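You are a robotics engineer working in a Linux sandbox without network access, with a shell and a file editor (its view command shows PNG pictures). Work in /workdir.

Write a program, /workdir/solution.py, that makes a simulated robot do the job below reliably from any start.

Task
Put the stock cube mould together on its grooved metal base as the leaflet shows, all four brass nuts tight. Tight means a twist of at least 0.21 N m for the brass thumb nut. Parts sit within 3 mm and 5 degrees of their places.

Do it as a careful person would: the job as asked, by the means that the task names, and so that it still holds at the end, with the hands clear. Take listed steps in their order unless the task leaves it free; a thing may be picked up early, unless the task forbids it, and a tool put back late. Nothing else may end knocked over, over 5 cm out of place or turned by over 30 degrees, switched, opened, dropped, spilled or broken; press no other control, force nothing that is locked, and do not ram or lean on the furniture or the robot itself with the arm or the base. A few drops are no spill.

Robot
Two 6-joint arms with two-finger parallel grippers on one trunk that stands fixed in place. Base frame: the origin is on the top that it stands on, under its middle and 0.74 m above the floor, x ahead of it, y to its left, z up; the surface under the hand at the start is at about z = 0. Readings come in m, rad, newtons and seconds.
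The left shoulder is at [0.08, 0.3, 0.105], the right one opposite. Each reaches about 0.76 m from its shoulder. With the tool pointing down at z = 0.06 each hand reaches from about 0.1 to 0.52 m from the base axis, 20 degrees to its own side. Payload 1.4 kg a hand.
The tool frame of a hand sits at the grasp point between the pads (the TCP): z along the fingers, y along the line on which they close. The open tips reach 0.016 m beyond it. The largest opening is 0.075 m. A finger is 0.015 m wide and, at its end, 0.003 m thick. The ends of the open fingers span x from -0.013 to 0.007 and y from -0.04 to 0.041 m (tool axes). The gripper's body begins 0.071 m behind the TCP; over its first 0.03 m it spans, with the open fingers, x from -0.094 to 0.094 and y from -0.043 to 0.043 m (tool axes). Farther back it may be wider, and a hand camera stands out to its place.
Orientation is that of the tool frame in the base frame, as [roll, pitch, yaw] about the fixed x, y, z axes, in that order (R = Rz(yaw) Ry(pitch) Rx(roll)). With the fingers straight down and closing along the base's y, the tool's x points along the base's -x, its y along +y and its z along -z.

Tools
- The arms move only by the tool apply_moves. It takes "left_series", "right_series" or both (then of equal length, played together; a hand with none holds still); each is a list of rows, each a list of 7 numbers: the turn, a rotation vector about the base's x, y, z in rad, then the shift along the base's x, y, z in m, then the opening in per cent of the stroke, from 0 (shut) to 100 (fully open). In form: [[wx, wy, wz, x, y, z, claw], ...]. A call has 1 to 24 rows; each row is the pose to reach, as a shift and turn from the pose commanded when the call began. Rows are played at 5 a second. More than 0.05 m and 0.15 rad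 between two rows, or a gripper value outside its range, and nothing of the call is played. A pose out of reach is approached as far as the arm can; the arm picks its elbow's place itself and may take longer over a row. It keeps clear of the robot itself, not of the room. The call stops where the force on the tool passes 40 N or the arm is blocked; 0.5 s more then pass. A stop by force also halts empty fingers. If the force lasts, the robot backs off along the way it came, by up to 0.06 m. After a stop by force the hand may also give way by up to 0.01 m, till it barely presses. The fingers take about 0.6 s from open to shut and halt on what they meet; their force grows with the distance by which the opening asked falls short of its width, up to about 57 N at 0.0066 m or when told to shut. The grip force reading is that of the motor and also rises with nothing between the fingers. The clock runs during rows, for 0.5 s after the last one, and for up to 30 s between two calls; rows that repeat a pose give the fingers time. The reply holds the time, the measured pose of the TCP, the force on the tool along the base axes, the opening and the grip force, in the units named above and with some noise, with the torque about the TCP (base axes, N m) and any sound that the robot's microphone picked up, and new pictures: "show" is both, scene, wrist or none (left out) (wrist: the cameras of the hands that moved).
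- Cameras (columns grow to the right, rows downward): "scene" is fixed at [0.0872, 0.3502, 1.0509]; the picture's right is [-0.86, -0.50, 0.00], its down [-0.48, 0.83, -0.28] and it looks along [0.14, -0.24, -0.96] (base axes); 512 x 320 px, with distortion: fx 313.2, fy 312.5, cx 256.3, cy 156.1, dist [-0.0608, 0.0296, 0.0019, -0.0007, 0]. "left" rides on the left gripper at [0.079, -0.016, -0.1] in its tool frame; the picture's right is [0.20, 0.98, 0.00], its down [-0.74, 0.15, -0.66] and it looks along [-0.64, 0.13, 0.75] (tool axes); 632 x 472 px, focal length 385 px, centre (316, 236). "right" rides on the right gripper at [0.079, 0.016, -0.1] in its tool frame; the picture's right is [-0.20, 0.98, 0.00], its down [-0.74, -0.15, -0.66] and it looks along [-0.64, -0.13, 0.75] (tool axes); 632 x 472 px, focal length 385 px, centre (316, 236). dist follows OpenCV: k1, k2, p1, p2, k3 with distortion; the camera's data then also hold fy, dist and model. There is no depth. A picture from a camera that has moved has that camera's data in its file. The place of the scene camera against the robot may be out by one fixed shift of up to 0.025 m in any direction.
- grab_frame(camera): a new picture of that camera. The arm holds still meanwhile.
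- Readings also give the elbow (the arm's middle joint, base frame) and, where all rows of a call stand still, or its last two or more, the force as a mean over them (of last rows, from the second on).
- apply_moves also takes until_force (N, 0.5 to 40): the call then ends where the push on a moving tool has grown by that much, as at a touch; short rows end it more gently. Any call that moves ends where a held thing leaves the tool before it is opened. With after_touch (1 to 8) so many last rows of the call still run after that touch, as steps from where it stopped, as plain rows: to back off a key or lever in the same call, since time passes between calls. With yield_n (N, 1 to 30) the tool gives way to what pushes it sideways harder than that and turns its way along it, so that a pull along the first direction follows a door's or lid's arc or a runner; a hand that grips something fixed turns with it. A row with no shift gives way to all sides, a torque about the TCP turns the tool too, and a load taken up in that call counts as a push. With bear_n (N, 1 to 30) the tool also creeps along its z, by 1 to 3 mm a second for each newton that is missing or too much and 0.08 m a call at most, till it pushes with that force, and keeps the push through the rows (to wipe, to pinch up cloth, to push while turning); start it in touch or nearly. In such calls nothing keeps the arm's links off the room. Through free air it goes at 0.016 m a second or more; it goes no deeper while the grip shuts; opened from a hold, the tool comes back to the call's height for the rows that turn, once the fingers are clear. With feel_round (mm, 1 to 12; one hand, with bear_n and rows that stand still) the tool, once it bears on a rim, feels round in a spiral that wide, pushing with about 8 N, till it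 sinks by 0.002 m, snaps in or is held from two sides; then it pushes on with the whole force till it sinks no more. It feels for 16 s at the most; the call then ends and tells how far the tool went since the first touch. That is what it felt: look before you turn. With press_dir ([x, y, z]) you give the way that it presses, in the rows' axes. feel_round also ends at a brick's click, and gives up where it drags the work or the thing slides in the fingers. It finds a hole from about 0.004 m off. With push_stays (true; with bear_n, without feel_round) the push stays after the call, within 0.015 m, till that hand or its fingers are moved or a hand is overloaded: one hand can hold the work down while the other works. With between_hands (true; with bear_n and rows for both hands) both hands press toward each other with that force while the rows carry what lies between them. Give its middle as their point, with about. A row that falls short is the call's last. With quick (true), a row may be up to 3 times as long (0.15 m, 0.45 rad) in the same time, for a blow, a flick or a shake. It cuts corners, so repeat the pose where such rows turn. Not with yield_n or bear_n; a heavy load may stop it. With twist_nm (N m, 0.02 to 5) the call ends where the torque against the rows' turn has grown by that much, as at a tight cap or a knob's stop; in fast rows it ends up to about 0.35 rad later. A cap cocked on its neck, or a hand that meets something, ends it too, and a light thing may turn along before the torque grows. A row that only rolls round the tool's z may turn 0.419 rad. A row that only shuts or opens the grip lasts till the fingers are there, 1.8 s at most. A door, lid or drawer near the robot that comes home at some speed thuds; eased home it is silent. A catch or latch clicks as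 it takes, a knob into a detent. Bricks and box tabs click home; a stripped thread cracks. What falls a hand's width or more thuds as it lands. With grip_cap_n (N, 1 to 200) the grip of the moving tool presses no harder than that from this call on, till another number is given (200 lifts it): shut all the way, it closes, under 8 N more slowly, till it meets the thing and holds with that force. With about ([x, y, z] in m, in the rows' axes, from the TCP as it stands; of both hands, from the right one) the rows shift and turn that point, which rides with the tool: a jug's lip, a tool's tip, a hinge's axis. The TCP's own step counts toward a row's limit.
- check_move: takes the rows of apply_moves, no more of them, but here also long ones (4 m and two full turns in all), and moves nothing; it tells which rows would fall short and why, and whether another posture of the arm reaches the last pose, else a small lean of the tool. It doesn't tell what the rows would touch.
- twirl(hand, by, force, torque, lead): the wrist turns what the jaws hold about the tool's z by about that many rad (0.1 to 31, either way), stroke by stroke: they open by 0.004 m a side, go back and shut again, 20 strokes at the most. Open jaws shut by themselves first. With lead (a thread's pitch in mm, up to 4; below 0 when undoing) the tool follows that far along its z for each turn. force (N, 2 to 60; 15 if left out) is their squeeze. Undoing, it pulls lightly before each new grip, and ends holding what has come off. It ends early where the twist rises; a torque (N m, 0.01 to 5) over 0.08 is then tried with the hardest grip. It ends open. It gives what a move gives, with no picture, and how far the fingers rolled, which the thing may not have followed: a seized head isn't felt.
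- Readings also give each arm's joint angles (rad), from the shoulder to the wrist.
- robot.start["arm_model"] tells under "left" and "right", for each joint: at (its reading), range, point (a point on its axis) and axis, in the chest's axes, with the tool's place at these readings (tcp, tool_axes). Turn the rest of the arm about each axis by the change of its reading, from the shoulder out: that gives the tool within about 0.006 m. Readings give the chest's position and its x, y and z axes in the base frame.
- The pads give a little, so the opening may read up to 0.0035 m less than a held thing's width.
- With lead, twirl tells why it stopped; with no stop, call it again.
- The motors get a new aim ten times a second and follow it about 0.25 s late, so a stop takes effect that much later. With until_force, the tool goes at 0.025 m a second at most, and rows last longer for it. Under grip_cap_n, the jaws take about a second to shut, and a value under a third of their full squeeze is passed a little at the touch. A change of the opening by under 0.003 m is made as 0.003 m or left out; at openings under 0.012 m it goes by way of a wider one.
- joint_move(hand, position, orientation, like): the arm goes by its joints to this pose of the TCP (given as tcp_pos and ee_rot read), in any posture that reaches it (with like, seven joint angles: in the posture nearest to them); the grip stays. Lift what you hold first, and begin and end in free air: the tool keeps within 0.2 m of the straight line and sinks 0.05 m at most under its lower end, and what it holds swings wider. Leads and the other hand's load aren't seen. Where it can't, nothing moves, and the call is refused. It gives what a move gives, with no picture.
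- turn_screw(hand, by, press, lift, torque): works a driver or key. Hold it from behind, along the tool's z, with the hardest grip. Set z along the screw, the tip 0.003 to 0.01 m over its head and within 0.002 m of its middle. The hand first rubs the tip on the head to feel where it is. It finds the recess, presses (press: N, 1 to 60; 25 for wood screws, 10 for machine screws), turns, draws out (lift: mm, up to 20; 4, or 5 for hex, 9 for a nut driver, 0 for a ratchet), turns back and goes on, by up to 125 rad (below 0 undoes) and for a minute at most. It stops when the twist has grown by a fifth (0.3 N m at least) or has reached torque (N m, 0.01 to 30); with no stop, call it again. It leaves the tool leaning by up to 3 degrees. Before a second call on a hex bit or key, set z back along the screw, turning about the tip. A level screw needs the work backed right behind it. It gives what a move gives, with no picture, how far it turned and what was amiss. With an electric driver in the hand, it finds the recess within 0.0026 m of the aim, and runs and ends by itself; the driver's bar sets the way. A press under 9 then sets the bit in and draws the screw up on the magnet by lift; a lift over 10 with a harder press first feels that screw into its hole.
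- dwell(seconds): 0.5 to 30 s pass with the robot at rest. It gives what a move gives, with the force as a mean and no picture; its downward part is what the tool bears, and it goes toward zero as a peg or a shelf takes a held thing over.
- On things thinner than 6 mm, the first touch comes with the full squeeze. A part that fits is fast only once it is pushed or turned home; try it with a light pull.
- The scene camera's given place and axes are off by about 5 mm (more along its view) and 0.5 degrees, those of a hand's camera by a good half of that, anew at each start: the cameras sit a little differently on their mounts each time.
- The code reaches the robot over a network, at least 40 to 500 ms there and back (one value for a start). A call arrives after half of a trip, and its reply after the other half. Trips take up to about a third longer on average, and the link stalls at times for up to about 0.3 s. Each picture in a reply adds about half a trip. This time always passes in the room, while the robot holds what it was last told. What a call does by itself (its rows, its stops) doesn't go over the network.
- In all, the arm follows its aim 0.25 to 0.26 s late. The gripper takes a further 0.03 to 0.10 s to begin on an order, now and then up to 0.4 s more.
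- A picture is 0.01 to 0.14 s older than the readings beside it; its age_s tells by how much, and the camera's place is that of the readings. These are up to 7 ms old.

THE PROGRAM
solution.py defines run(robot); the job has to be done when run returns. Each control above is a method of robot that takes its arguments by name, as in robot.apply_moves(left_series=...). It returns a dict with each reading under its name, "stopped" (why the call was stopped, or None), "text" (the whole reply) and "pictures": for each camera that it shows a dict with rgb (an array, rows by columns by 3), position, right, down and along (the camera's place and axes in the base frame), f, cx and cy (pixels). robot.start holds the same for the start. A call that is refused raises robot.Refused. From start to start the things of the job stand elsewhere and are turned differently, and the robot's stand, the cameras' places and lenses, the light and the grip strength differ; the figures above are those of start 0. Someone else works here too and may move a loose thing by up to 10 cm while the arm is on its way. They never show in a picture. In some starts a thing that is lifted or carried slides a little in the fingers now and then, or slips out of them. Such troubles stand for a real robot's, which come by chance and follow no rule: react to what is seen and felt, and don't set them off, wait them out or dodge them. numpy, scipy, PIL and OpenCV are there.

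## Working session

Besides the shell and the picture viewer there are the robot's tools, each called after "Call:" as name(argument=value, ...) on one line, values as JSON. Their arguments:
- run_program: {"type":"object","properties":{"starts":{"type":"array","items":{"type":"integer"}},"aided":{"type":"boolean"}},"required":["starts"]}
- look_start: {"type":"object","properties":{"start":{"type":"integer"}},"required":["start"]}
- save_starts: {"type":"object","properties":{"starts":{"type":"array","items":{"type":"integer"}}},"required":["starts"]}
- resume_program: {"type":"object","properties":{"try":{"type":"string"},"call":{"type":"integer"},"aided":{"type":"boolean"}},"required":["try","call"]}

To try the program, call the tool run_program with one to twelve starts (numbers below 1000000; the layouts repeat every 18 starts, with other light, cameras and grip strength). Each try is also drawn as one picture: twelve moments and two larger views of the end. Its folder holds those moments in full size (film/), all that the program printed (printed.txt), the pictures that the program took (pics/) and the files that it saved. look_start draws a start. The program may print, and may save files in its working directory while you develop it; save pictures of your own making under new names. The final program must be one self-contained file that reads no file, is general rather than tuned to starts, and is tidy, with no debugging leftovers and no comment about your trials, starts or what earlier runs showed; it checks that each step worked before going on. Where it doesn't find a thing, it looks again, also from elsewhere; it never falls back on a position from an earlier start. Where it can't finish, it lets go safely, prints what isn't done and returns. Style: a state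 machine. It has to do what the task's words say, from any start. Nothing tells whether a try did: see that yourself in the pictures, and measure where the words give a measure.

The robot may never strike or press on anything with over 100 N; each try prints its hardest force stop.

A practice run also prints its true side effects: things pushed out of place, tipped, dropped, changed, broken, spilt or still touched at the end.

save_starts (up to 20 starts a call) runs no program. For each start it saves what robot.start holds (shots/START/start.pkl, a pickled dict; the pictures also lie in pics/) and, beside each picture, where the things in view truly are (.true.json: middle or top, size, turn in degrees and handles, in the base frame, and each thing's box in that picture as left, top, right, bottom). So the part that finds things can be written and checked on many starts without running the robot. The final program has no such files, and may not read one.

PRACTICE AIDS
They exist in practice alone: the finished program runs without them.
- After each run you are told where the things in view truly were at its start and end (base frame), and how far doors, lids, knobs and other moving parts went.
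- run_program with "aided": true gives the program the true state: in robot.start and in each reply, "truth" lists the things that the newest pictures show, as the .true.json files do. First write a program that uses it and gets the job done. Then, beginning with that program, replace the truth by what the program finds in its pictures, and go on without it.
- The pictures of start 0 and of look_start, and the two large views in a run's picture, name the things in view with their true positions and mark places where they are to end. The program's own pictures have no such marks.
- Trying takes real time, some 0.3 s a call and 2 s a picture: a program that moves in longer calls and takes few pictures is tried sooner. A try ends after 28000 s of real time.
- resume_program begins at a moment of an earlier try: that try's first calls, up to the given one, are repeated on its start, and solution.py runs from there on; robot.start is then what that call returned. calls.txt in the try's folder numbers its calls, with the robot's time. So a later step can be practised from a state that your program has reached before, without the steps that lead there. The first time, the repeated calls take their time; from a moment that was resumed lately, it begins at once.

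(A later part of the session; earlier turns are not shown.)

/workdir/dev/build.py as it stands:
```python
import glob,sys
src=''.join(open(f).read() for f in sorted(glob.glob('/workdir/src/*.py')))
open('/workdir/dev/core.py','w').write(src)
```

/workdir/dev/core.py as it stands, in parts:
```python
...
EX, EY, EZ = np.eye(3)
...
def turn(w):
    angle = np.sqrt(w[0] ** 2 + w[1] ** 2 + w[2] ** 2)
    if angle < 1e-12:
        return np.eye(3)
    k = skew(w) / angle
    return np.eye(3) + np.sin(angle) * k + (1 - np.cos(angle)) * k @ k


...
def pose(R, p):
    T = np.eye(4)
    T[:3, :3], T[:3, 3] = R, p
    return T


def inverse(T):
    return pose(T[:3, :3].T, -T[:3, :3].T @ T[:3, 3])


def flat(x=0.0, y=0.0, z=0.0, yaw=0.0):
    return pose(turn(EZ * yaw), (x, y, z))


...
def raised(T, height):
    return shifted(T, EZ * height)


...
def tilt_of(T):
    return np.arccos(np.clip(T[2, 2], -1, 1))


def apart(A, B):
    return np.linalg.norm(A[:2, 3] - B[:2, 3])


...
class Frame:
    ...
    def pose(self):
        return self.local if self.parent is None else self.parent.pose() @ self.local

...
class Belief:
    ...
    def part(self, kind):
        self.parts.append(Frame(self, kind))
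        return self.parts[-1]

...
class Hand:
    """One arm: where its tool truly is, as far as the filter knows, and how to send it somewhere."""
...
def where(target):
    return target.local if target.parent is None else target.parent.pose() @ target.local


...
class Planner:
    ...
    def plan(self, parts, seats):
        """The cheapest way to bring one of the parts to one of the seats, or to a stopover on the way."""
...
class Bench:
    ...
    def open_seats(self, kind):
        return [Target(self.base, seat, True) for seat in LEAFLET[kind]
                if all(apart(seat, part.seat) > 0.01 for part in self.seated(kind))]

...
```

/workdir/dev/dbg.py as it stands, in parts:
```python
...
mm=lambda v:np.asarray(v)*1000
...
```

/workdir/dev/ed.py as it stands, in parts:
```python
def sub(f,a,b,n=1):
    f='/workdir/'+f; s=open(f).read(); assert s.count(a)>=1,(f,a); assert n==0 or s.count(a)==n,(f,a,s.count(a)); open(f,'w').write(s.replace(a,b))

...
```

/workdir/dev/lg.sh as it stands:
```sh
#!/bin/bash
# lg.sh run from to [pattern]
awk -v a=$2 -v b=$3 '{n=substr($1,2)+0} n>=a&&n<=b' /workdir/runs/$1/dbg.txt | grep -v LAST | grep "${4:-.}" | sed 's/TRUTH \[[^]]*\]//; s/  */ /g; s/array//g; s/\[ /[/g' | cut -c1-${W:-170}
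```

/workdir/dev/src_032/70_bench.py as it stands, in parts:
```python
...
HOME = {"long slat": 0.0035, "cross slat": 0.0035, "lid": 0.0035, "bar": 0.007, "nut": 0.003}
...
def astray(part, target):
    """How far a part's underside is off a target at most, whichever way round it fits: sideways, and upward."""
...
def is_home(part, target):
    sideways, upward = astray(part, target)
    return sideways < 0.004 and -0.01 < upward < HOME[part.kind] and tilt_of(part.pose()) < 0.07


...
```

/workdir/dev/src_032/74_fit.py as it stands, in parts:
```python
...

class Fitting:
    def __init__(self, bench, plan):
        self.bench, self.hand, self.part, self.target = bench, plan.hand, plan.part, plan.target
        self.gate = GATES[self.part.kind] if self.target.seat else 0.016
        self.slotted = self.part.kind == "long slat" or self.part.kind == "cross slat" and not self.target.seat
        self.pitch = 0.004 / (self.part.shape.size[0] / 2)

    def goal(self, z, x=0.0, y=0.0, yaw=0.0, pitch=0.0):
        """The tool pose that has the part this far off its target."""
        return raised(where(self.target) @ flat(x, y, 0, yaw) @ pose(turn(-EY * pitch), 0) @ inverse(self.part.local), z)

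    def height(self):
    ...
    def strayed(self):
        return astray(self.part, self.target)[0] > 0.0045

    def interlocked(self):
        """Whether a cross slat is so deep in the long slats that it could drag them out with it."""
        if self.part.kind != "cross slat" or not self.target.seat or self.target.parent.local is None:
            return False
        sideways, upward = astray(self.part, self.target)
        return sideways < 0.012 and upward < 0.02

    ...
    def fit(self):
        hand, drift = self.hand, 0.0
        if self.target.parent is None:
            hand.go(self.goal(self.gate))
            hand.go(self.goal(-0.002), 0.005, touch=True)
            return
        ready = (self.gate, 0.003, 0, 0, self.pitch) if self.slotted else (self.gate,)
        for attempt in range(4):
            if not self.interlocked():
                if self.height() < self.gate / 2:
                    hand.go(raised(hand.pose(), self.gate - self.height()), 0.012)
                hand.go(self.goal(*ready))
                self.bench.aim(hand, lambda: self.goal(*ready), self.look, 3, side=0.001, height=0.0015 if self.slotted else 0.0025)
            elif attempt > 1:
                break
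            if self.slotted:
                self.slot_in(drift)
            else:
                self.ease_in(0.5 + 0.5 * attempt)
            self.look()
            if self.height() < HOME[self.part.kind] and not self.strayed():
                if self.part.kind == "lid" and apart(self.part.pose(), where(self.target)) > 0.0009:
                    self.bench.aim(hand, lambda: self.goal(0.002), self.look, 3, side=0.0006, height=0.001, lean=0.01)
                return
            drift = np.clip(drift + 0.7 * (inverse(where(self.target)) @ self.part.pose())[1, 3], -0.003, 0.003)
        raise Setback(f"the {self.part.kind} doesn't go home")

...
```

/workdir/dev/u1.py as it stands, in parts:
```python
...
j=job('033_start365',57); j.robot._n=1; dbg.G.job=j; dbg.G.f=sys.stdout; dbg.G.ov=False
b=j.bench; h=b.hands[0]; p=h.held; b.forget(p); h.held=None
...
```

```bash
cd /workdir; cat src/60_plan.py; cat dev/u1.py
```

```text
# ----------------------------------------------------------------------------------------------
# Choosing the hand, the grip and the way
# ----------------------------------------------------------------------------------------------

TILTS = np.r_[0:0.65:0.1, -0.2, -0.4, -0.6]
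YAWS = np.arange(12) * np.pi / 6
ON_ITS_SIDE = -EX * np.pi / 2
BEARABLE, FEASIBLE = 4.0, 8.0
STAND_OFF = 0.1


class Grip:
    """A way to hold a part. Tips is the pose of the finger tips on it, with z toward where the hand comes from."""

    def __init__(self, tips, tilt, width, opening, cost):
        self.tips, self.tilt, self.width, self.opening, self.cost = tips, tilt, width, opening, cost
        self.tool = tips @ tool_down((0, 0, 0), 0, tilt) @ flat(z=-FINGER_TIP)


def grips(tips, places, width, opening, cost=0.0, tilt_cost=0.5, advance=0.0):
    """Grips at places along a part, in all tilts. The tips advance with the tilt where the fingers must fit into a gap."""
    return [Grip(tips @ flat(place + advance * tilt), tilt, width, opening,
                 cost + max(tilt_cost * tilt, -2 * tilt) + 12 * abs(place)) for place in places for tilt in TILTS]


def side_grips(kind, place, depth):
    """Grips across the height of a part that lies on its side. They take it by an end, to leave room for the other hand."""
    _, width, height = SHAPES[kind].size
    face = pose(turn(-ON_ITS_SIDE), (0, depth - width / 2, height / 2))
    return [grip for yaw in (0, np.pi) for grip in grips(face @ flat(yaw=yaw), (place,), height, height + 0.013, -12 * place, 1.5)]


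GRIPS = {"long slat": grips(flat(z=0.020), (0, -0.03, 0.03, -0.06, 0.06), 0.005, 0.018),
         "cross slat": grips(flat(z=0.019), (-0.003, -0.033, 0.027), 0.005, 0.016, tilt_cost=1.2, advance=0.0115),
         "lid": grips(flat(z=0.016), (0,), 0.0155, 0.034) + grips(flat(z=0.016, yaw=np.pi / 2), (0,), 0.047, 0.064, 1.0),
         "bar": grips(flat(z=0.004), (0, -0.025, 0.025, -0.05, 0.05), 0.024, 0.040),
         "nut": grips(flat(z=0.005), (0,), 0.027, 0.042)}
SIDE_GRIPS = {"long slat": side_grips("long slat", 0.06, 0.0045), "cross slat": side_grips("cross slat", 0.052, 0.0045),
              "lid": [], "bar": side_grips("bar", 0.06, 0.016), "nut": []}
# The height over its seat at which each part is lined up.
GATES = {"long slat": 0.016, "cross slat": 0.034, "lid": 0.012, "bar": 0.030, "nut": 0.010}

# A pose on the base or in a rack, or on the table if the parent is None. Seats are the places of the leaflet.
Target = collections.namedtuple("Target", "parent local seat")
# The grip fits the part once the part's frame is turned by spin. A meeting is the pose at which the other hand offers it.
Plan = collections.namedtuple("Plan", "cost hand part meeting grip spin target")
MEETINGS = [flat(x, y, 0.17, yaw) @ pose(turn(EX * roll), 0)
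            for x, y, yaw, roll in itertools.product((0.2, 0.28), (-0.05, 0.05), YAWS, (-1.0, -0.6))]


def where(target):
    return target.local if target.parent is None else target.parent.pose() @ target.local


def cheapest(plans):
    return min(plans, key=lambda plan: plan.cost, default=None)


def upright(T):
    return flat(*T[:3, 3], yaw_of(T))


def attitude(part):
    """The pose in which a part is gripped; a slight lean is put down to the eye."""
    return upright(part.pose()) if part.seat is not None or tilt_of(part.pose()) < 0.06 else part.pose()


class Reach:
    """A hand on a part whose frame is turned by spin to suit it. The site is a target, a meeting, or None for where it is."""

    def __init__(self, hand, part, site, spin, tool, cost):
        self.hand, self.part, self.site, self.spin, self.tool, self.cost = hand, part, site, spin, tool, cost

    def allowed(self):
        with contextlib.suppress(OutOfReach):
            return self.tool is None or self.hand.leeway(self.hand.solve(self.tool)[0]) > AMPLE or self.hand.can_work_at(self.tool)


class Planner:
    def __init__(self, belief, hands, room):
        self.belief, self.hands, self.room = belief, hands, room
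        self.mishaps = []

    def strain(self, hand, T, rise, opening, part, margin=0.04):
        """The cost of working at a tool pose and a little above it: it grows near joint limits and obstacles."""
        if np.linalg.norm(T[:2, 3] - hand.chain.foot[:2]) > 0.66:
            return np.inf
        q, room = hand.solve(T)
        if room > margin:
            room = min(room, hand.solve(raised(T, rise))[1])
        if room <= margin:
            return np.inf
        outside = hand.points(opening)
        points = apply(T, outside)
        if points[:, 2].min() < -0.004:
            return np.inf
        gap, leeway = min(self.room.clearance(points, [part]), points[outside[:, 2] < -0.02, 2].min()), hand.leeway(q)
        if rise and leeway < 0.06:
            leeway = min(leeway, hand.leeway(hand.solve(raised(T, 0.05))[0]))
        return 0.03 / room + max(np.exp(-gap / 0.004), 1 - gap / 0.0008) + 2.5 * np.exp(-leeway / 0.014)

    def aversion(self, hand, T):
        """The cost of going back to about where something went wrong."""
        twists = [twist_of(inverse(T) @ other) for culprit, other in self.mishaps if culprit is hand]
        return sum(1.5 * np.exp(-np.linalg.norm(twist[:3]) / 0.12 - np.linalg.norm(twist[3:]) / 0.6) for twist in twists)

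    def reaches(self, part, sites, rise, ways):
        """For each way (a hand and a grip), the feasible reaches at some sites, which come with the part's pose there."""
        found = collections.defaultdict(list)
        for (hand, grip), (site, T) in itertools.product(ways, sites):
            round_from_above = part.kind == "nut" and np.sin(tilt_of(T)) < 0.3
            for spin in hand.heading_to(T) - yaw_of(T) + np.arange(-1.8, 1.9, 0.45) if round_from_above else (0.0, np.pi):
                tool = T @ flat(yaw=spin) @ grip.tool
                cost = self.strain(hand, tool, rise, grip.opening, part)
                if cost < FEASIBLE:
                    found[hand, grip].append(Reach(hand, part, site, spin, tool, cost + self.aversion(hand, tool)))
        return found

    def picks(self, part, choice=None):
        if (hand := part.parent) not in self.hands:
            return self.reaches(part, [(None, attitude(part))], 0.02, itertools.product(self.hands, choice or GRIPS[part.kind]))
        if hand.grip in SIDE_GRIPS[part.kind] and not choice:
            return self.takeovers(part, hand, hand.grip)
        return {(hand, hand.grip): [Reach(hand, part, None, 0.0, None, 0.0)]}

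    def takeovers(self, part, giver, hold):
        """The reaches with which the other hand can take a part from the giver, each hand staying on its own side."""
        ways = [(hand, grip) for hand in self.hands for grip in GRIPS[part.kind] if hand is not giver and grip.tips[0, 3] > 0.02]
        found = collections.defaultdict(list)
        for meeting in MEETINGS:
            offer = meeting @ hold.tool
            if offer[1, 2] * giver.outward < -0.3 and (cost := self.strain(giver, offer, 0.02, hold.opening, part, 0.1)) < 1:
                for way, reaches in self.reaches(part, [(meeting, meeting)], 0.04, ways).items():
                    for reach in reaches:
                        gap = np.linalg.norm(apply(reach.tool - offer, (-0.02, 0, -0.052))) - 0.145
                        if gap > 0 and reach.hand.solve(shifted(reach.tool, STAND_OFF * meeting[:3, 2]))[1] > 0.04:
                            reach.cost += cost + np.exp(-gap / 0.015)
                            found[way].append(reach)
        return found

    def places(self, part, targets, ways=None):
        rise = GATES[part.kind] if targets[0].seat else 0.015
        ways = itertools.product(self.hands, GRIPS[part.kind]) if ways is None else ways
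        return self.reaches(part, [(target, where(target)) for target in targets], rise, ways)

    @staticmethod
    def join(picks, places, limit=np.inf):
        """The cheapest plan with the same hand and grip at both ends, if there is one under a limit."""
        pairs = [(way[1].cost + pick.cost + place.cost, way, pick, place)
                 for way in picks for pick in picks[way] for place in places.get(way, ())]
        for cost, (hand, grip), pick, place in sorted(pairs, key=lambda pair: pair[0]):
            if cost < limit and pick.allowed and place.allowed:
                target = place.site._replace(local=place.site.local @ flat(yaw=place.spin))
                return Plan(cost, hand, pick.part, pick.site, grip, pick.spin, target)
        return None

    def slots(self, part):
        """The empty slots that a part fits into."""
        racks = self.belief.known("long rack", part.kind.replace("slat", "rack")) if part.kind.endswith("slat") else []
        return [Target(rack, flat(0, y, RACK_FLOOR), False) for rack in racks for y in rack.shape.slots
                if all(other is rack or abs(y - other.local[1, 3]) > 0.01 for other in self.belief.family(rack))]

    def spots(self, part, yaws, lean=(0, 0, 0)):
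        """Targets on the bare table for a part that leans by a turn, those between the arms first."""
        rest = pose(turn(lean), 0)
        rest = raised(rest, -apply(rest, [(0, 0, 0), *part.shape.edges[:, :3]])[:, 2].min())
        points = itertools.product(np.arange(0.14, 0.45, 0.03), np.arange(-0.36, 0.37, 0.03))
        for (x, y), yaw in itertools.product(sorted(points, key=lambda point: np.hypot(point[0] - 0.24, point[1])), yaws):
            if self.room.vacant(part, T := flat(x, y, 0, yaw) @ rest):
                yield Target(None, T, False)

    def stopovers(self, part):
        """Places where a part can be set down upright to be gripped anew."""
        return self.slots(part) if part.kind.endswith("slat") else self.spots(part, YAWS[:1 if part.kind == "nut" else 6])

    def put_down(self, part, picks):
        """The cheapest plan to one of the first few places within reach. A nut is righted as far as the wrist can rock."""
        if not picks:
            return None
        _, grip = next(iter(picks))
        if grip in SIDE_GRIPS[part.kind]:
            targets = self.spots(part, YAWS, ON_ITS_SIDE)
        elif grip in GRIPS[part.kind]:
            targets = self.stopovers(part)
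        else:
            leans = np.maximum(tilt_of(grip.tips) - np.array([1.25, 1.0, 0.6]), 0)
            targets = (target for lean in leans for target in itertools.islice(self.spots(part, YAWS, EY * lean), 300))
        plans = (self.join(picks, self.places(part, [target], picks)) for target in itertools.islice(targets, 1000))
        return cheapest(itertools.islice(filter(None, plans), 12))

    def plan(self, parts, seats):
        """The cheapest way to bring one of the parts to one of the seats, or to a stopover on the way."""
        picks, places = {part: self.picks(part) for part in parts}, self.places(parts[0], seats)
        parts = sorted(parts, key=lambda part: min((pick.cost for some in picks[part].values() for pick in some), default=np.inf))
        best, first = None, parts[0]
        for part in parts[1:]:
            best = self.join(picks[part], places, best.cost if best else np.inf) or best
        best = self.route(first, picks[first], places, best) if picks[first] else None
        if best or first.parent in self.hands:
            return best
        return self.tumble(first) if first.kind == "nut" else self.salvage(first, places)

    def route(self, part, picks, places, best=None):
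        """Improves on the best plan so far, if need be by way of a stopover."""
        best = self.join(picks, places, best.cost if best else np.inf) or best
        if best is None or best.cost > BEARABLE:
            for count, stop in enumerate(itertools.islice(self.stopovers(part), 60)):
                there, limit = self.places(part, [stop]), best.cost - 1 if best else np.inf
                first = self.join(picks, there, limit)
                if first and (second := self.join(there, places, limit - first.cost)):
                    best = first._replace(cost=first.cost + second.cost + 1)
                if best and count >= 10:
                    break
        return best

    def salvage(self, part, places):
        """A plan to pick up a part that lies on its side: for the other hand to take over, or else to lay it between the arms."""
        picks, plans, tried = self.picks(part, SIDE_GRIPS[part.kind]), [], collections.Counter()
        options = [(grip.cost + reach.cost, hand, grip, reach) for (hand, grip), reaches in picks.items() for reach in reaches]
        for cost, hand, grip, reach in sorted(options, key=lambda option: option[0]):
            tried[hand] += 1
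            if tried[hand] <= (4 if plans else 8) and reach.allowed:
                if rest := self.route(part, self.takeovers(part, hand, grip), places):
                    plans.append(Plan(cost + rest.cost, hand, part, None, grip, reach.spin, rest.target))
        return cheapest(plans) or self.put_down(part, picks)

    def tumble(self, nut):
        """A plan to set a fallen nut down turned toward upright. Its y has to be level."""
        tips = flat(z=0.011) @ pose(turn(-EY * tilt_of(nut.pose())), 0) @ flat(z=-0.004)
        choice = [grip for yaw in (0, np.pi) for grip in grips(tips @ flat(yaw=yaw), (0,), 0.027, 0.042)]
        return self.put_down(nut, self.picks(nut, choice))

    def aside(self, part):
        """A plan to set a held part down anywhere safe."""
        return self.put_down(part, self.picks(part, [part.parent.grip]))

    def strokes(self, nut):
        """The hand, its grip and the run of yaws (clockwise) that turn a nut on its stud farthest at a time."""
        options = []
        for hand, grip in itertools.product(self.hands, GRIPS["nut"]):
            run, heading = [], hand.heading_to(nut.pose())
            cost = 2.5 * abs(grip.tilt) + self.aversion(hand, flat(*nut.pose()[:3, 3], heading) @ grip.tool)
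            for yaw in heading + np.arange(2.4, -2.41, -0.1):
                fine = self.strain(hand, flat(*nut.pose()[:3, 3], yaw) @ grip.tool, 0.003, grip.opening, nut, 0.07) < 0.9
                run = run + [yaw] if fine else []
                if len(run) > 6:
                    options.append((min(0.1 * len(run), 3.3) - cost - 0.01 * abs(len(run) - 33), hand, grip, np.array(run)))
        if not options:
            raise Setback("no hand can turn this nut")
        return max(options, key=lambda option: option[0])[1:]
from un import *
import dbg,sys
j=job('033_start365',57); j.robot._n=1; dbg.G.job=j; dbg.G.f=sys.stdout; dbg.G.ov=False
b=j.bench; h=b.hands[0]; p=h.held; b.forget(p); h.held=None
b.belief.random=np.random.default_rng(int(sys.argv[1]))
b.last_seen[p]=flat(0.375,0.24,0.07,np.pi/2)
R='032_start365'
vs=[view(j,R,n+'_left') for n in('094','097','099')]
lead=b.discover(vs,p,b.last_seen[p])
if p.local is None:
    vs=[view(j,R,n+'_left') for n in('102','104','106')]
    b.discover(vs,p,lead if lead is not None else flat(0.46,0.22))
```

```bash
cd /workdir; python3 - <<'E'
import sys; sys.path.insert(0,'dev')
from ed import *
sub('src/74_fit.py','''class Fitting:
    def __init__''','''# Where a held bar is along its length shows least well, so its attempts go this far toward the camera's side.
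BAR_SHIFTS = (0.0, 0.0035, -0.0035, 0.0065)


class Fitting:
    def __init__''')
sub('src/74_fit.py','''        self.pitch = 0.004 / (self.part.shape.size[0] / 2)
''','''        self.pitch, self.shift = 0.004 / (self.part.shape.size[0] / 2), 0.0
''')
sub('src/74_fit.py','''        return raised(where(self.target) @ flat(x, y, 0, yaw) @ pose(turn(-EY * pitch), 0) @ inverse(self.part.local), z)
''','''        off = flat(x + self.shift, y, 0, yaw) @ pose(turn(-EY * pitch), 0)
        return raised(where(self.target) @ off @ inverse(self.part.local), z)
''')
sub('src/74_fit.py','''astray(self.part, self.target)[0] > 0.0045
''','''astray(self.part, self.target)[0] > 0.0045 + abs(self.shift)
''')
sub('src/74_fit.py','''        for attempt in range(4):
            if not self.interlocked():
''','''        for attempt, shift in enumerate(BAR_SHIFTS):
            if self.part.kind == "bar":
                self.shift = shift * np.sign(self.part.local[0, 0])
            if not self.interlocked():
''')
sub('src/70_bench.py','''    return sideways < 0.004 and -0.01 < upward < HOME[part.kind] and tilt_of(part.pose()) < 0.07
''','''    centred = sideways < 0.004 and (part.kind != "lid" or apart(part.pose(), where(target)) < 0.0025)
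    return centred and -0.01 < upward < HOME[part.kind] and tilt_of(part.pose()) < 0.07
''')
E
python3 dev/build.py; cat dev/lid7.py; cat dev/un.py; cat dev/rp.py
```

```text
import lid5
from lid5 import *
SHAPES['lid']=model(*(M[sys.argv[1]] if sys.argv[1] in M else eval(sys.argv[1])))
runs=sorted(os.path.basename(d) for a in ('027*','028*','031*') for d in glob.glob('/workdir/runs/'+a) if os.path.exists(d+'/dbg.txt') and 'INSPECT lid' in open(d+'/dbg.txt').read())
w=Bench.watch; A=[]
def watch(b,h,part,may_hide=None):
    w(b,h,part,may_hide)
    if not h.held: return
    lid=h.held; r=b.robot; tr={u['name']:u for u in r.L[r.n][3]['truth']}
    if 'mould lid' not in tr or 'mould base' not in tr or tr['mould lid']['foot_top_z'][0]>0.0415: return
    sg=np.sign((inverse(b.base.pose())@h.pose())[0,0])*-1
    t=sg*b.base.pose()[:2,:2].T@(np.array(tr['mould lid']['centre'])-tr['mould base']['centre'])[:2]
    rel=inverse(b.base.pose())@lid.pose(); sd=mm(b.belief.doubt(lid,b.base))
    B=b.belief; s=B.save(); keep=lid.parent,lid.pivot
    lid.put(b.base,flat(*rel[:2,3],0.041,yaw_of(rel)),spread((.002,.002,.0003),(.003,.003,.01)))
    m=B.learn(h.picture,h.camera,list(dict.fromkeys(b.in_view(h)+[lid])))
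    e=sg*lid.local[:2,3]; sd2=mm(B.doubt(lid,b.base))
    B.restore(s); lid.parent,lid.pivot=keep
    print(RUN,r.n,'held',mm(sg*rel[:2,3]),'z %.1f'%(1000*rel[2,3]-41),sd[:3],'lodged',mm(e),sd2[:2],'true',mm(t),tr['mould lid']['foot_top_z'],flush=True)
    A.append(mm(np.r_[sg*rel[:2,3]-t,e-t]))
Bench.watch=watch
for RUN in runs: replay(RUN)
A=np.array(A); print('mean',A.mean(0).round(2).tolist(),'sd',A.std(0).round(2).tolist())
"""Emulates views from an unaided run's pics."""
from rp import *
import json
def data(run,name):
    d=json.load(open(f'/workdir/runs/{run}/pics/{name}.json')); d['rgb']=cv2.imread(f'/workdir/runs/{run}/pics/{name}.png')[:,:,::-1].copy(); return d
def view(j,run,name,opening=0.075):
    h=next(h for h in j.bench.hands if h.side in name); st=j.robot.start
    R0=pose(Rotation.from_euler("xyz", st[h.side + "_ee_rot"]).as_matrix(), st[h.side + "_tcp_pos"])
    cam=inverse(R0)@Picture(st['pictures'][h.side]).place
    pic=Picture(data(run,name)); q=h.chain.solve(pic.place@inverse(cam))
    pic.free[int(0.82 * pic.height):] = 0
    for hull in finger_hulls(opening): pic.block(apply(inverse(h.camera.local), hull), 5)
    return View(h,pic,q)
"""Offline replay: feeds the logged replies of a run to a checkpointed job."""
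from dv import *
import core, pickle, rec
np.set_printoptions(precision=1,suppress=True,linewidth=200)
mm=lambda v:np.asarray(v)*1000
class Halt(Exception): pass
class Fake:
    class Refused(Exception): pass
    def __init__(s,d,n):
        s.d=d; s.L={e[0]:e for e in rec.load(d) if e[1]!='note'}; s.n=n; s.start=s.get(0); s.halt=10**9
    def get(s,n):
        r=dict(s.L[n][3]); r['pictures']={c:rec.picture(s.d,p) for c,p in r.get('pictures',{}).items()}; return r
    def __getattr__(s,name):
        def call(**kw):
            if s.n>=s.halt: raise Halt()
            shows=lambda n:bool(s.L[n][3].get('pictures'))
            if 'show' in kw:
                while not shows(s.n+1): s.n+=1
            elif name=='apply_moves' and shows(s.n+1): return s.get(s.n)
            s.n+=1; return s.get(s.n)
        return call
def job(run,n):
    d='/workdir/runs/'+run; r=Fake(d,n)
    if n==0: return Job(r)
    j=pickle.load(open(f'{d}/ck/{n:04d}.pkl','rb'))
    for o in [j,j.bench,*j.bench.hands]: o.robot=r
    for h in j.bench.hands: h.reply=r.get(n)
    return fix(j)
def fix(j):
    for p in j.bench.belief.parts: p.shape=SHAPES[p.kind]
    for p in j.bench.belief.parts+[f for h in j.bench.hands for f in (h.camera,h.fingers)]:
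        if getattr(p,'pivot',None) is None: p.pivot=np.eye(4)
    for h in j.bench.hands:
        if not hasattr(h,'command'): h.command=h.q+h.slack
        if h.held: h.grip=next((g for g in GRIPS[h.held.kind]+SIDE_GRIPS[h.held.kind] if np.allclose(g.tool,h.grip.tool)),h.grip)
    return j
def until_observe(j,n):
    """Runs the job up to the observation of call n; gives its arguments."""
    o=Belief.observe; got=[]
    def f(s,*a,**k):
        if j.robot.n>=n: got.append(a); raise Halt()
        return o(s,*a,**k)
    Belief.observe=f
    try: j.run()
    except Halt: pass
    Belief.observe=o
    return got[0]
```

```bash
cd /workdir/dev; cat bar2.py | head -30; OMP_NUM_THREADS=1 timeout 550 python3 bar1.py "pass" 2>&1 | tail -45
```

```text
from bar1 import *
E={tuple(l.split()[:2]):l[l.index('['):].strip() for l in open('/tmp/a.txt') if l[0]=='0'}
for run,n0,nc,n1 in cases('bar'):
    s=''
    for l in open(f'/workdir/runs/{run}/dbg.txt'):
        m=re.match(r'\[(\d+)\]',l)
        if not m or not nc<int(m[1])<=n1: continue
        if '  trace' in l or '  step' in l:
            t=re.search(r'inbase \[([^]]*)\]',l)
            if t:
                v=np.array(t[1].split(),float); s+=(' w' if 'trace' in l else ' ')+('%.0f/%.0f/%.0f'%(abs(v[0])-60,v[1],v[2]-60) if v[2]>78 else '.')
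    print(run[:3],run[9:],E.get((run,str(n0)),'')[:5],s[:170])
027_start186 370 r 0.0 0 [ 1.1  1.  -0.2] [1.1]
027_start186 399 r 0.1 0 [0.9 0.6 0.1] [0.9]
027_start187 488 r 0.0 0 [0.1 0.6 0.5] [1.2]
027_start187 524 l 0.6 -50 [2.  1.  0.1] [0.7]
027_start190 468 r 0.1 0 [1.1 0.3 0.4] [1.1]
027_start190 500 r 0.3 0 [-0.7  0.2 -0.8] [1.1]
027_start195 381 l 0.3 0 [-2.6 -0.3  1. ] [1.]
027_start195 418 l 0.3 0 [-1.3 -0.3  0.5] [1.1]
027_start197 370 r 0.2 0 [ 2.2  0.5 -0.7] [1.1]
027_start197 404 l 0.2 0 [ 0.4 -0.2 -0.2] [1.4]
027_start213 438 l 0.3 0 [-0.4  0.1 -0.4] [1.]
027_start213 472 l 0.3 0 [ 1.4  0.2 -0.1] [1.1]
028_start195 380 l 0.3 0 [ 0.1 -0.2 -0.1] [1.]
028_start195 414 l 0.3 0 [ 2.1 -0.3  0.2] [1.]
028_start220 418 r 0.0 0 [0.2 0.  0. ] [1.]
028_start220 450 r 0.2 0 [ 0.4  0.1 -0.3] [1.]
028_start222 435 r 0.0 0 [0.5 0.6 0.2] [1.]
028_start222 462 r 0.1 0 [0.2 0.2 0.8] [1.2]
028_start223 371 r 0.0 0 [-0.3  0.7 -0.3] [1.]
028_start223 399 l 0.6 -50 [1.1 0.5 0.3] [0.8]
028_start224 400 r 0.1 0 [0.2 0.8 0.6] [1.2]
028_start224 427 l 0.1 0 [-0.2 -0.1  0. ] [1.]
028_start226 444 r 0.1 0 [ 1.7 -0.   0.2] [1.1]
028_start226 478 r 0.3 0 [ 1.7 -0.4 -0.8] [1.1]
028_start232 417 r 0.1 0 [ 2.1  0.5 -0.5] [1.1]
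028_start232 448 r 0.2 0 [-0.8  1.1  0.5] [1.]
028_start233 379 r 0.2 0 [ 1.   0.2 -0.4] [1.1]
028_start233 404 l 0.2 0 [ 0.4 -0.7 -0.1] [1.]
031_start306 439 l 0.4 -25 [ 0.1  0.1 -0. ] [0.5]
031_start306 479 r 0.4 25 [-0.6 -0.5  0.8] [1.4]
031_start309 427 r 0.1 0 [ 1.7 -0.3  0.1] [1.1]
031_start309 457 l 0.1 0 [1.  0.1 0.4] [1.]
031_start314 430 r 0.0 0 [0.3 1.  1.3] [1.2]
031_start314 472 l 0.1 0 [-0.4 -0.1  0.8] [1.]
031_start315 360 r 0.1 0 [ 2.  -0.2  0.5] [1.1]
031_start315 399 r 0.3 50 [-0.1  0.5 -0.4] [0.9]
031_start316 500 r 0.1 0 [1.1 2.  3. ] [1.8]
031_start316 542 r 0.3 0 [ 4.4  0.1 -1.8] [1.5]
031_start316 805 l 0.3 0 [ 1.8 -0.7 -1.5] [1.]
031_start319 387 r 0.1 0 [-0.8 -0.2  0.6] [1.1]
031_start319 416 r 0.2 0 [-0.2  0.4  0.6] [1.1]
mean [0.6, 0.22, 0.12] sd [1.2, 0.53, 0.77] max [4.4 2.  3. ]
```

```bash
cd /workdir; dev/lg.sh 031_start316 541 580 | cut -c1-260 | head -60
```

```text
[541] obs r OK b295:0.79 b121:0.90 | b292:0.86 b120:0.92 0.7s F [0. -0.9 -1. ] op 40.0
[541] INSPECT bar#5 [0.1 -0.2 1.2 -4.7 5. -0.3] inbase [60.4 0.6 60. ] yaw 167.0 tilt 0 [0.054, 0.066]
[541] STATE progress 1113s
[541] STATE choose 1113s
[541] STATE consider 1113s
[542] PLAN (1.26, 'right', 'bar#4', 'tilt', 0.3, ([0., 0., 4.]), 'seat', '', '', ([60., 0., 54.])) 0.9s
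[542] STATE pick 1114s
[543] travel right [0.7 4.9 1.6 -13.8 -9.2 -4.2]
[544] obs r OK b133:0.87 0.3s F [-0.4 -0.4 0.9] op 40.0
[544] recount 133:0.89 209:0.47 192:0.51 184:0.52 173:0.54 163:0.58 156:0.60 152:0.62 147:0.67 142:0.71 138:0.73 129:0.74 124:0.75 119:0.73 115:0.70 110:0.69 106:0.69 101
[545] go [-0.9 2.1 -1.4 0.3 2. -2.7] F [-0.8 -0.8 0.5]
[546] obs r OK b152:0.92 0.3s F [-0.7 0.2 0.8] op 40.0
[547] settle 1 [0. -1.9 0.6 -17.7 -9.1 -7. ]
[548] obs r OK b142:0.96 0.3s F [-0.4 -0.9 1.4] op 40.0
[549] go [2. -1.8 -0.4 2.4 -1.5 1.4] F [1.7 2.8 9.9]
[550] obs r OK b144:0.95 0.3s F [1.3 1.6 9.4] op 40.0
[551] open 0 -> 0.023 53.1 F [-1.6 -0.4 3.5] T [100. 0. 20.]
[551] STATE carry 1126s
[552] go [0.4 0.7 -1.1 4.2 0.2 6. ] F [-0.2 0.1 -2. ]
[553] obs r OK b84:0.92 0.0s F [0.6 0.5 -1.7] op 23.0
[553] rel [-168.1 -484.1 -12. -14.3 1. -1804.8] inbase [425.3 -170.7 47. ] yaw -117.0 tilt 0 [0.041, 0.054]
[555] travel right [5.7 -4.1 3.8 -10.1 -21. -13.2]
[556] obs r OK b276:0.75 b84:0.91 | b281:0.82 b84:0.92 0.7s F [-1.7 -2.6 -2. ] op 23.0
[556] rel [-7.1 0.9 58.5 9.9 14.4 -2.2] inbase [-60.4 -13.9 120. ] yaw -13.0 tilt 1 [0.113, 0.126]
[556] STATE fit 1139s
[557] go [-6.2 0.9 -0.7 13.4 9.3 1.2] F [-1.6 -2.3 -0.5]
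[558] obs r OK b249:0.76 b84:0.91 | b250:0.80 b84:0.91 0.7s F [-0.6 1.5 -0.6] op 23.0
[558] rel [7.3 -1.1 33. -9. -23.8 -11.1] inbase [-58.7 0.8 95. ] yaw -13.0 tilt 2 [0.085, 0.104]
[561] settle 3 [-0.3 0.7 2.5 0. -10.1 -3.8]
[562] obs r OK b260:0.80 b84:0.92 | b269:0.83 b84:0.92 0.7s F [1.8 1.9 0.1] op 23.0
[562] rel [-0.1 -1.6 28.8 -0.3 -6. -3.6] inbase [-58.3 -5.3 90. ] yaw -13.0 tilt 0 [0.084, 0.097]
[563] settle 1 [0.3 0.2 0.1 -8.6 -1.8 -4.5]
[564] obs r OK b260:0.80 b84:0.93 0.4s F [-0.5 -0.3 -1.9] op 23.0
[564] POOR cross rack#2:54:0.48
[564] rel [0.3 -0.5 30.1 6.6 4.6 5.3] inbase [-59.1 -6.5 92. ] yaw -12.0 tilt 1 [0.086, 0.098]
[565] go [-3.4 -1. -0.7 -9.3 8.8 4.4] F [0. 0.9 2. ]
[567] settle 2 [1.4 -1.1 3.9 2.9 -12.6 -2.9]
[568] step [-1.2 -2.4 -3.4 -6.1 3.1 -2.3] F [3.5 2.5 1.8] T [-20. 100. -10.] inbase [-61.5 -5. 86. ] yaw -13.0 tilt 1 [0.078, 0.094] 
[569] step [-1.2 -2.4 -4.6 -6.1 2.5 -2.6] F [3.8 3.6 2.8] T [-10. 180. -30.] inbase [-61.5 -5. 86. ] yaw -13.0 tilt 1 [0.078, 0.094] 
[570] obs r OK b256:0.76 b84:0.94 | b263:0.86 b84:0.94 0.6s F [3.8 2.8 1.6] op 23.0
[570] POOR cross rack#2:53:0.55
[570] rel [-0.3 1.3 24.1 7.3 -18.1 1.9] inbase [-61.5 -5. 86. ] yaw -13.0 tilt 1 [0.078, 0.094]
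[571] trace [0.9 -4.6 -0.6 -6.3 -2.7 -3.5] F [6.1 3.6 1.7] T [-50. 40. 30.] inbase [-63.9 -7.6 85. ] yaw -13.0 tilt 1 [0.078, 0.091] 
[572] step [0.9 -4. -4.2 -11. -0.7 -2.9] F [3. 3. 1.8] T [0. 120. -20.] inbase [-63.2 -6.4 85. ] yaw -13.0 tilt 1 [0.078, 0.092] 
[573] obs r OK b264:0.80 b84:0.94 | b274:0.86 b84:0.94 0.6s F [2.7 1.9 1.1] op 23.0
[573] POOR cross rack#2:56:0.52
[573] rel [-1.8 3. 23. 12.5 -9.7 -1.8] inbase [-63.2 -6.4 85. ] yaw -13.0 tilt 1 [0.078, 0.092]
[574] trace [0.1 -4.3 -2.3 -6.5 1.8 -3.2] F [-0.2 -1.2 0.4] T [-40. -30. -20.] inbase [-62.4 -5.2 84. ] yaw -13.0 tilt 1 [0.078, 0.091] 
[575] step [-0.8 -3.2 -5. -13. 5.3 -1.5] F [3.9 1.8 1.9] T [10. 110. -20.] inbase [-62.4 -5.2 85. ] yaw -13.0 tilt 1 [0.078, 0.092] 
[576] obs r OK b261:0.83 b86:0.92 0.4s F [1.3 1.8 2. ] op 23.0
[576] POOR cross rack#2:55:0.50
[576] rel [0.5 2.6 22.7 11.6 -2. 1.1] inbase [-62.4 -5.2 85. ] yaw -13.0 tilt 1 [0.078, 0.092]
[577] trace [1.1 -3.5 -2.8 -10.9 -1.4 -2.8] F [1.2 1.2 1. ] T [-30. -80. 30.] inbase [-63. -7.4 85. ] yaw -13.0 tilt 1 [0.078, 0.091] 
[578] step [0.4 -3.1 -4.6 -16.9 6.3 -2. ] F [2.5 2.5 2.1] T [30. 140. -60.] inbase [-63. -7.4 85. ] yaw -13.0 tilt 1 [0.078, 0.092] 
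[579] obs r OK b265:0.81 b85:0.80 0.4s F [2.3 3.8 1.4] op 23.0
[579] POOR cross rack#2:57:0.47
[579] rel [-0.6 3.2 23. 17.5 -2.8 2.1] inbase [-63. -7.4 85. ] yaw -13.0 tilt 1 [0.078, 0.092]
[580] obs r OK b269:0.79 b85:0.83 | b272:0.87 b87:0.93 0.6s F [1.6 2.4 1.7] op 23.0
[580] POOR cross rack#2:59:0.58
[580] rel [-1.7 3. 22.8 17.9 -7.1 2.2] inbase [-63. -7.4 85. ] yaw -13.0 tilt 1 [0.078, 0.092]
```

```bash
cd /workdir; python3 - <<'E'
import sys; sys.path.insert(0,'dev')
from ed import *
sub('src/74_fit.py','''# Where a held bar is along its length shows least well, so its attempts go this far toward the camera's side.
''','''# Where a held bar is along its length shows least well, so its attempts are spread out that way.
''')
sub('src/74_fit.py','''            if self.part.kind == "bar":
                self.shift = shift * np.sign(self.part.local[0, 0])
''','''            self.shift = shift * (self.part.kind == "bar")
''')
E
python3 dev/build.py
cat > dev/u7.py <<'E'
from u1 import *
print(p.local is not None and (mm(p.pose()[:3,3]),tilt_of(p.pose())))
j.kind='long slat'
import core
Hand.can_work_at=lambda s,T:True
pl=b.planner.plan([p],b.open_seats('long slat')[:1])
print(pl and (pl.cost,pl.hand.side,pl.grip.tilt,pl.grip.tips[:3,3],pl.target.seat,pl.target.parent))
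E
cd dev; OMP_NUM_THREADS=1 timeout 500 python3 u7.py 1 2>&1 | tail -12 | cut -c1-250
```

```text
[0]      cand -0.00 merit 0.33 176:0.53 191:0.41 187:0.39 mid [387.3 208.6  31.4] x [  8.9 -99.3  -8.3] z [87.3  3.7 48.6]
[0]      cand -0.00 merit 0.35 157:0.34 160:0.44 216:0.41 mid [390.5 225.   26.6] x [  5.8 -99.8  -2.9] z [91.9  4.2 39.1]
[0]      cand 342.84 merit 0.47 281:0.86 272:0.87 257:0.89 mid [350.  218.7  22.7] x [ -2.8 100.    0.1] z [-100.    -2.8    0.6]
[0]      cand 137.08 merit 0.50 194:0.69 191:0.64 169:0.76 mid [347.  218.4  24.1] x [   2.7 -100.     0.3] z [-92.2  -2.6 -38.6]
[0]      cand 71.18 merit 0.43 108:0.54 112:0.50 193:0.74 mid [351.  217.6  21.6] x [ -1.3 -99.6   9.2] z [-82.5  -4.1 -56.3]
[0]      cand -0.00 merit 0.03 177:0.11 178:0.26 214:0.18 mid [373.6 238.2  86.4] x [ -0.3 100.    2.9] z [-1.5 -2.9 99.9]
[0]      cand -0.00 merit 0.10 225:0.02 225:0.39 194:0.04 mid [280.3 216.4  33. ] x [-4.8 99.9  0.8] z [ 5.  -0.5 99.9]
[0]      cand -0.00 merit 0.16 208:0.12 196:0.30 175:0.03 mid [338.7 220.7  30.6] x [-4.3 99.9  1.3] z [  2.2  -1.2 100. ]
[0] HUNT long slat#12 [375. 240.] 17s ('mid [350.  218.7  22.7] x [ -2.8 100.    0.1] z [-100.    -2.8    0.6]', None, False, '')
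(array([368. , 219.3,  22.6]), np.float64(1.5652865414657293))
[0] PLAN (1.06, 'left', 'long slat#12', 'tilt', 0.0, array([60.,  2., 18.]), 'RELAY', 'SIDE', '', array([ 170. , -120. ,    2.5])) 7.7s
(np.float64(1.0589699280069387), 'left', np.float64(0.0), array([0.1, 0. , 0. ]), False, None)
```

```bash
cd /workdir; python3 dev/build.py; cp dev/core.py solution.py; cd dev; OMP_NUM_THREADS=1 timeout 500 python3 smoke.py 0 2>&1 | tail -5; python3 unused.py; cd ..; rm -rf dev/src_034; cp -r src dev/src_034; awk 'length>135' solution.py | wc -l; df -h /workdir | tail -1
```

```text
The mould is together and its four nuts are tight.
625 calls 21 checks
never read ['_']
attrs never read []
long lines []
0
/dev/vda        252G   20G   62G  25% /
```

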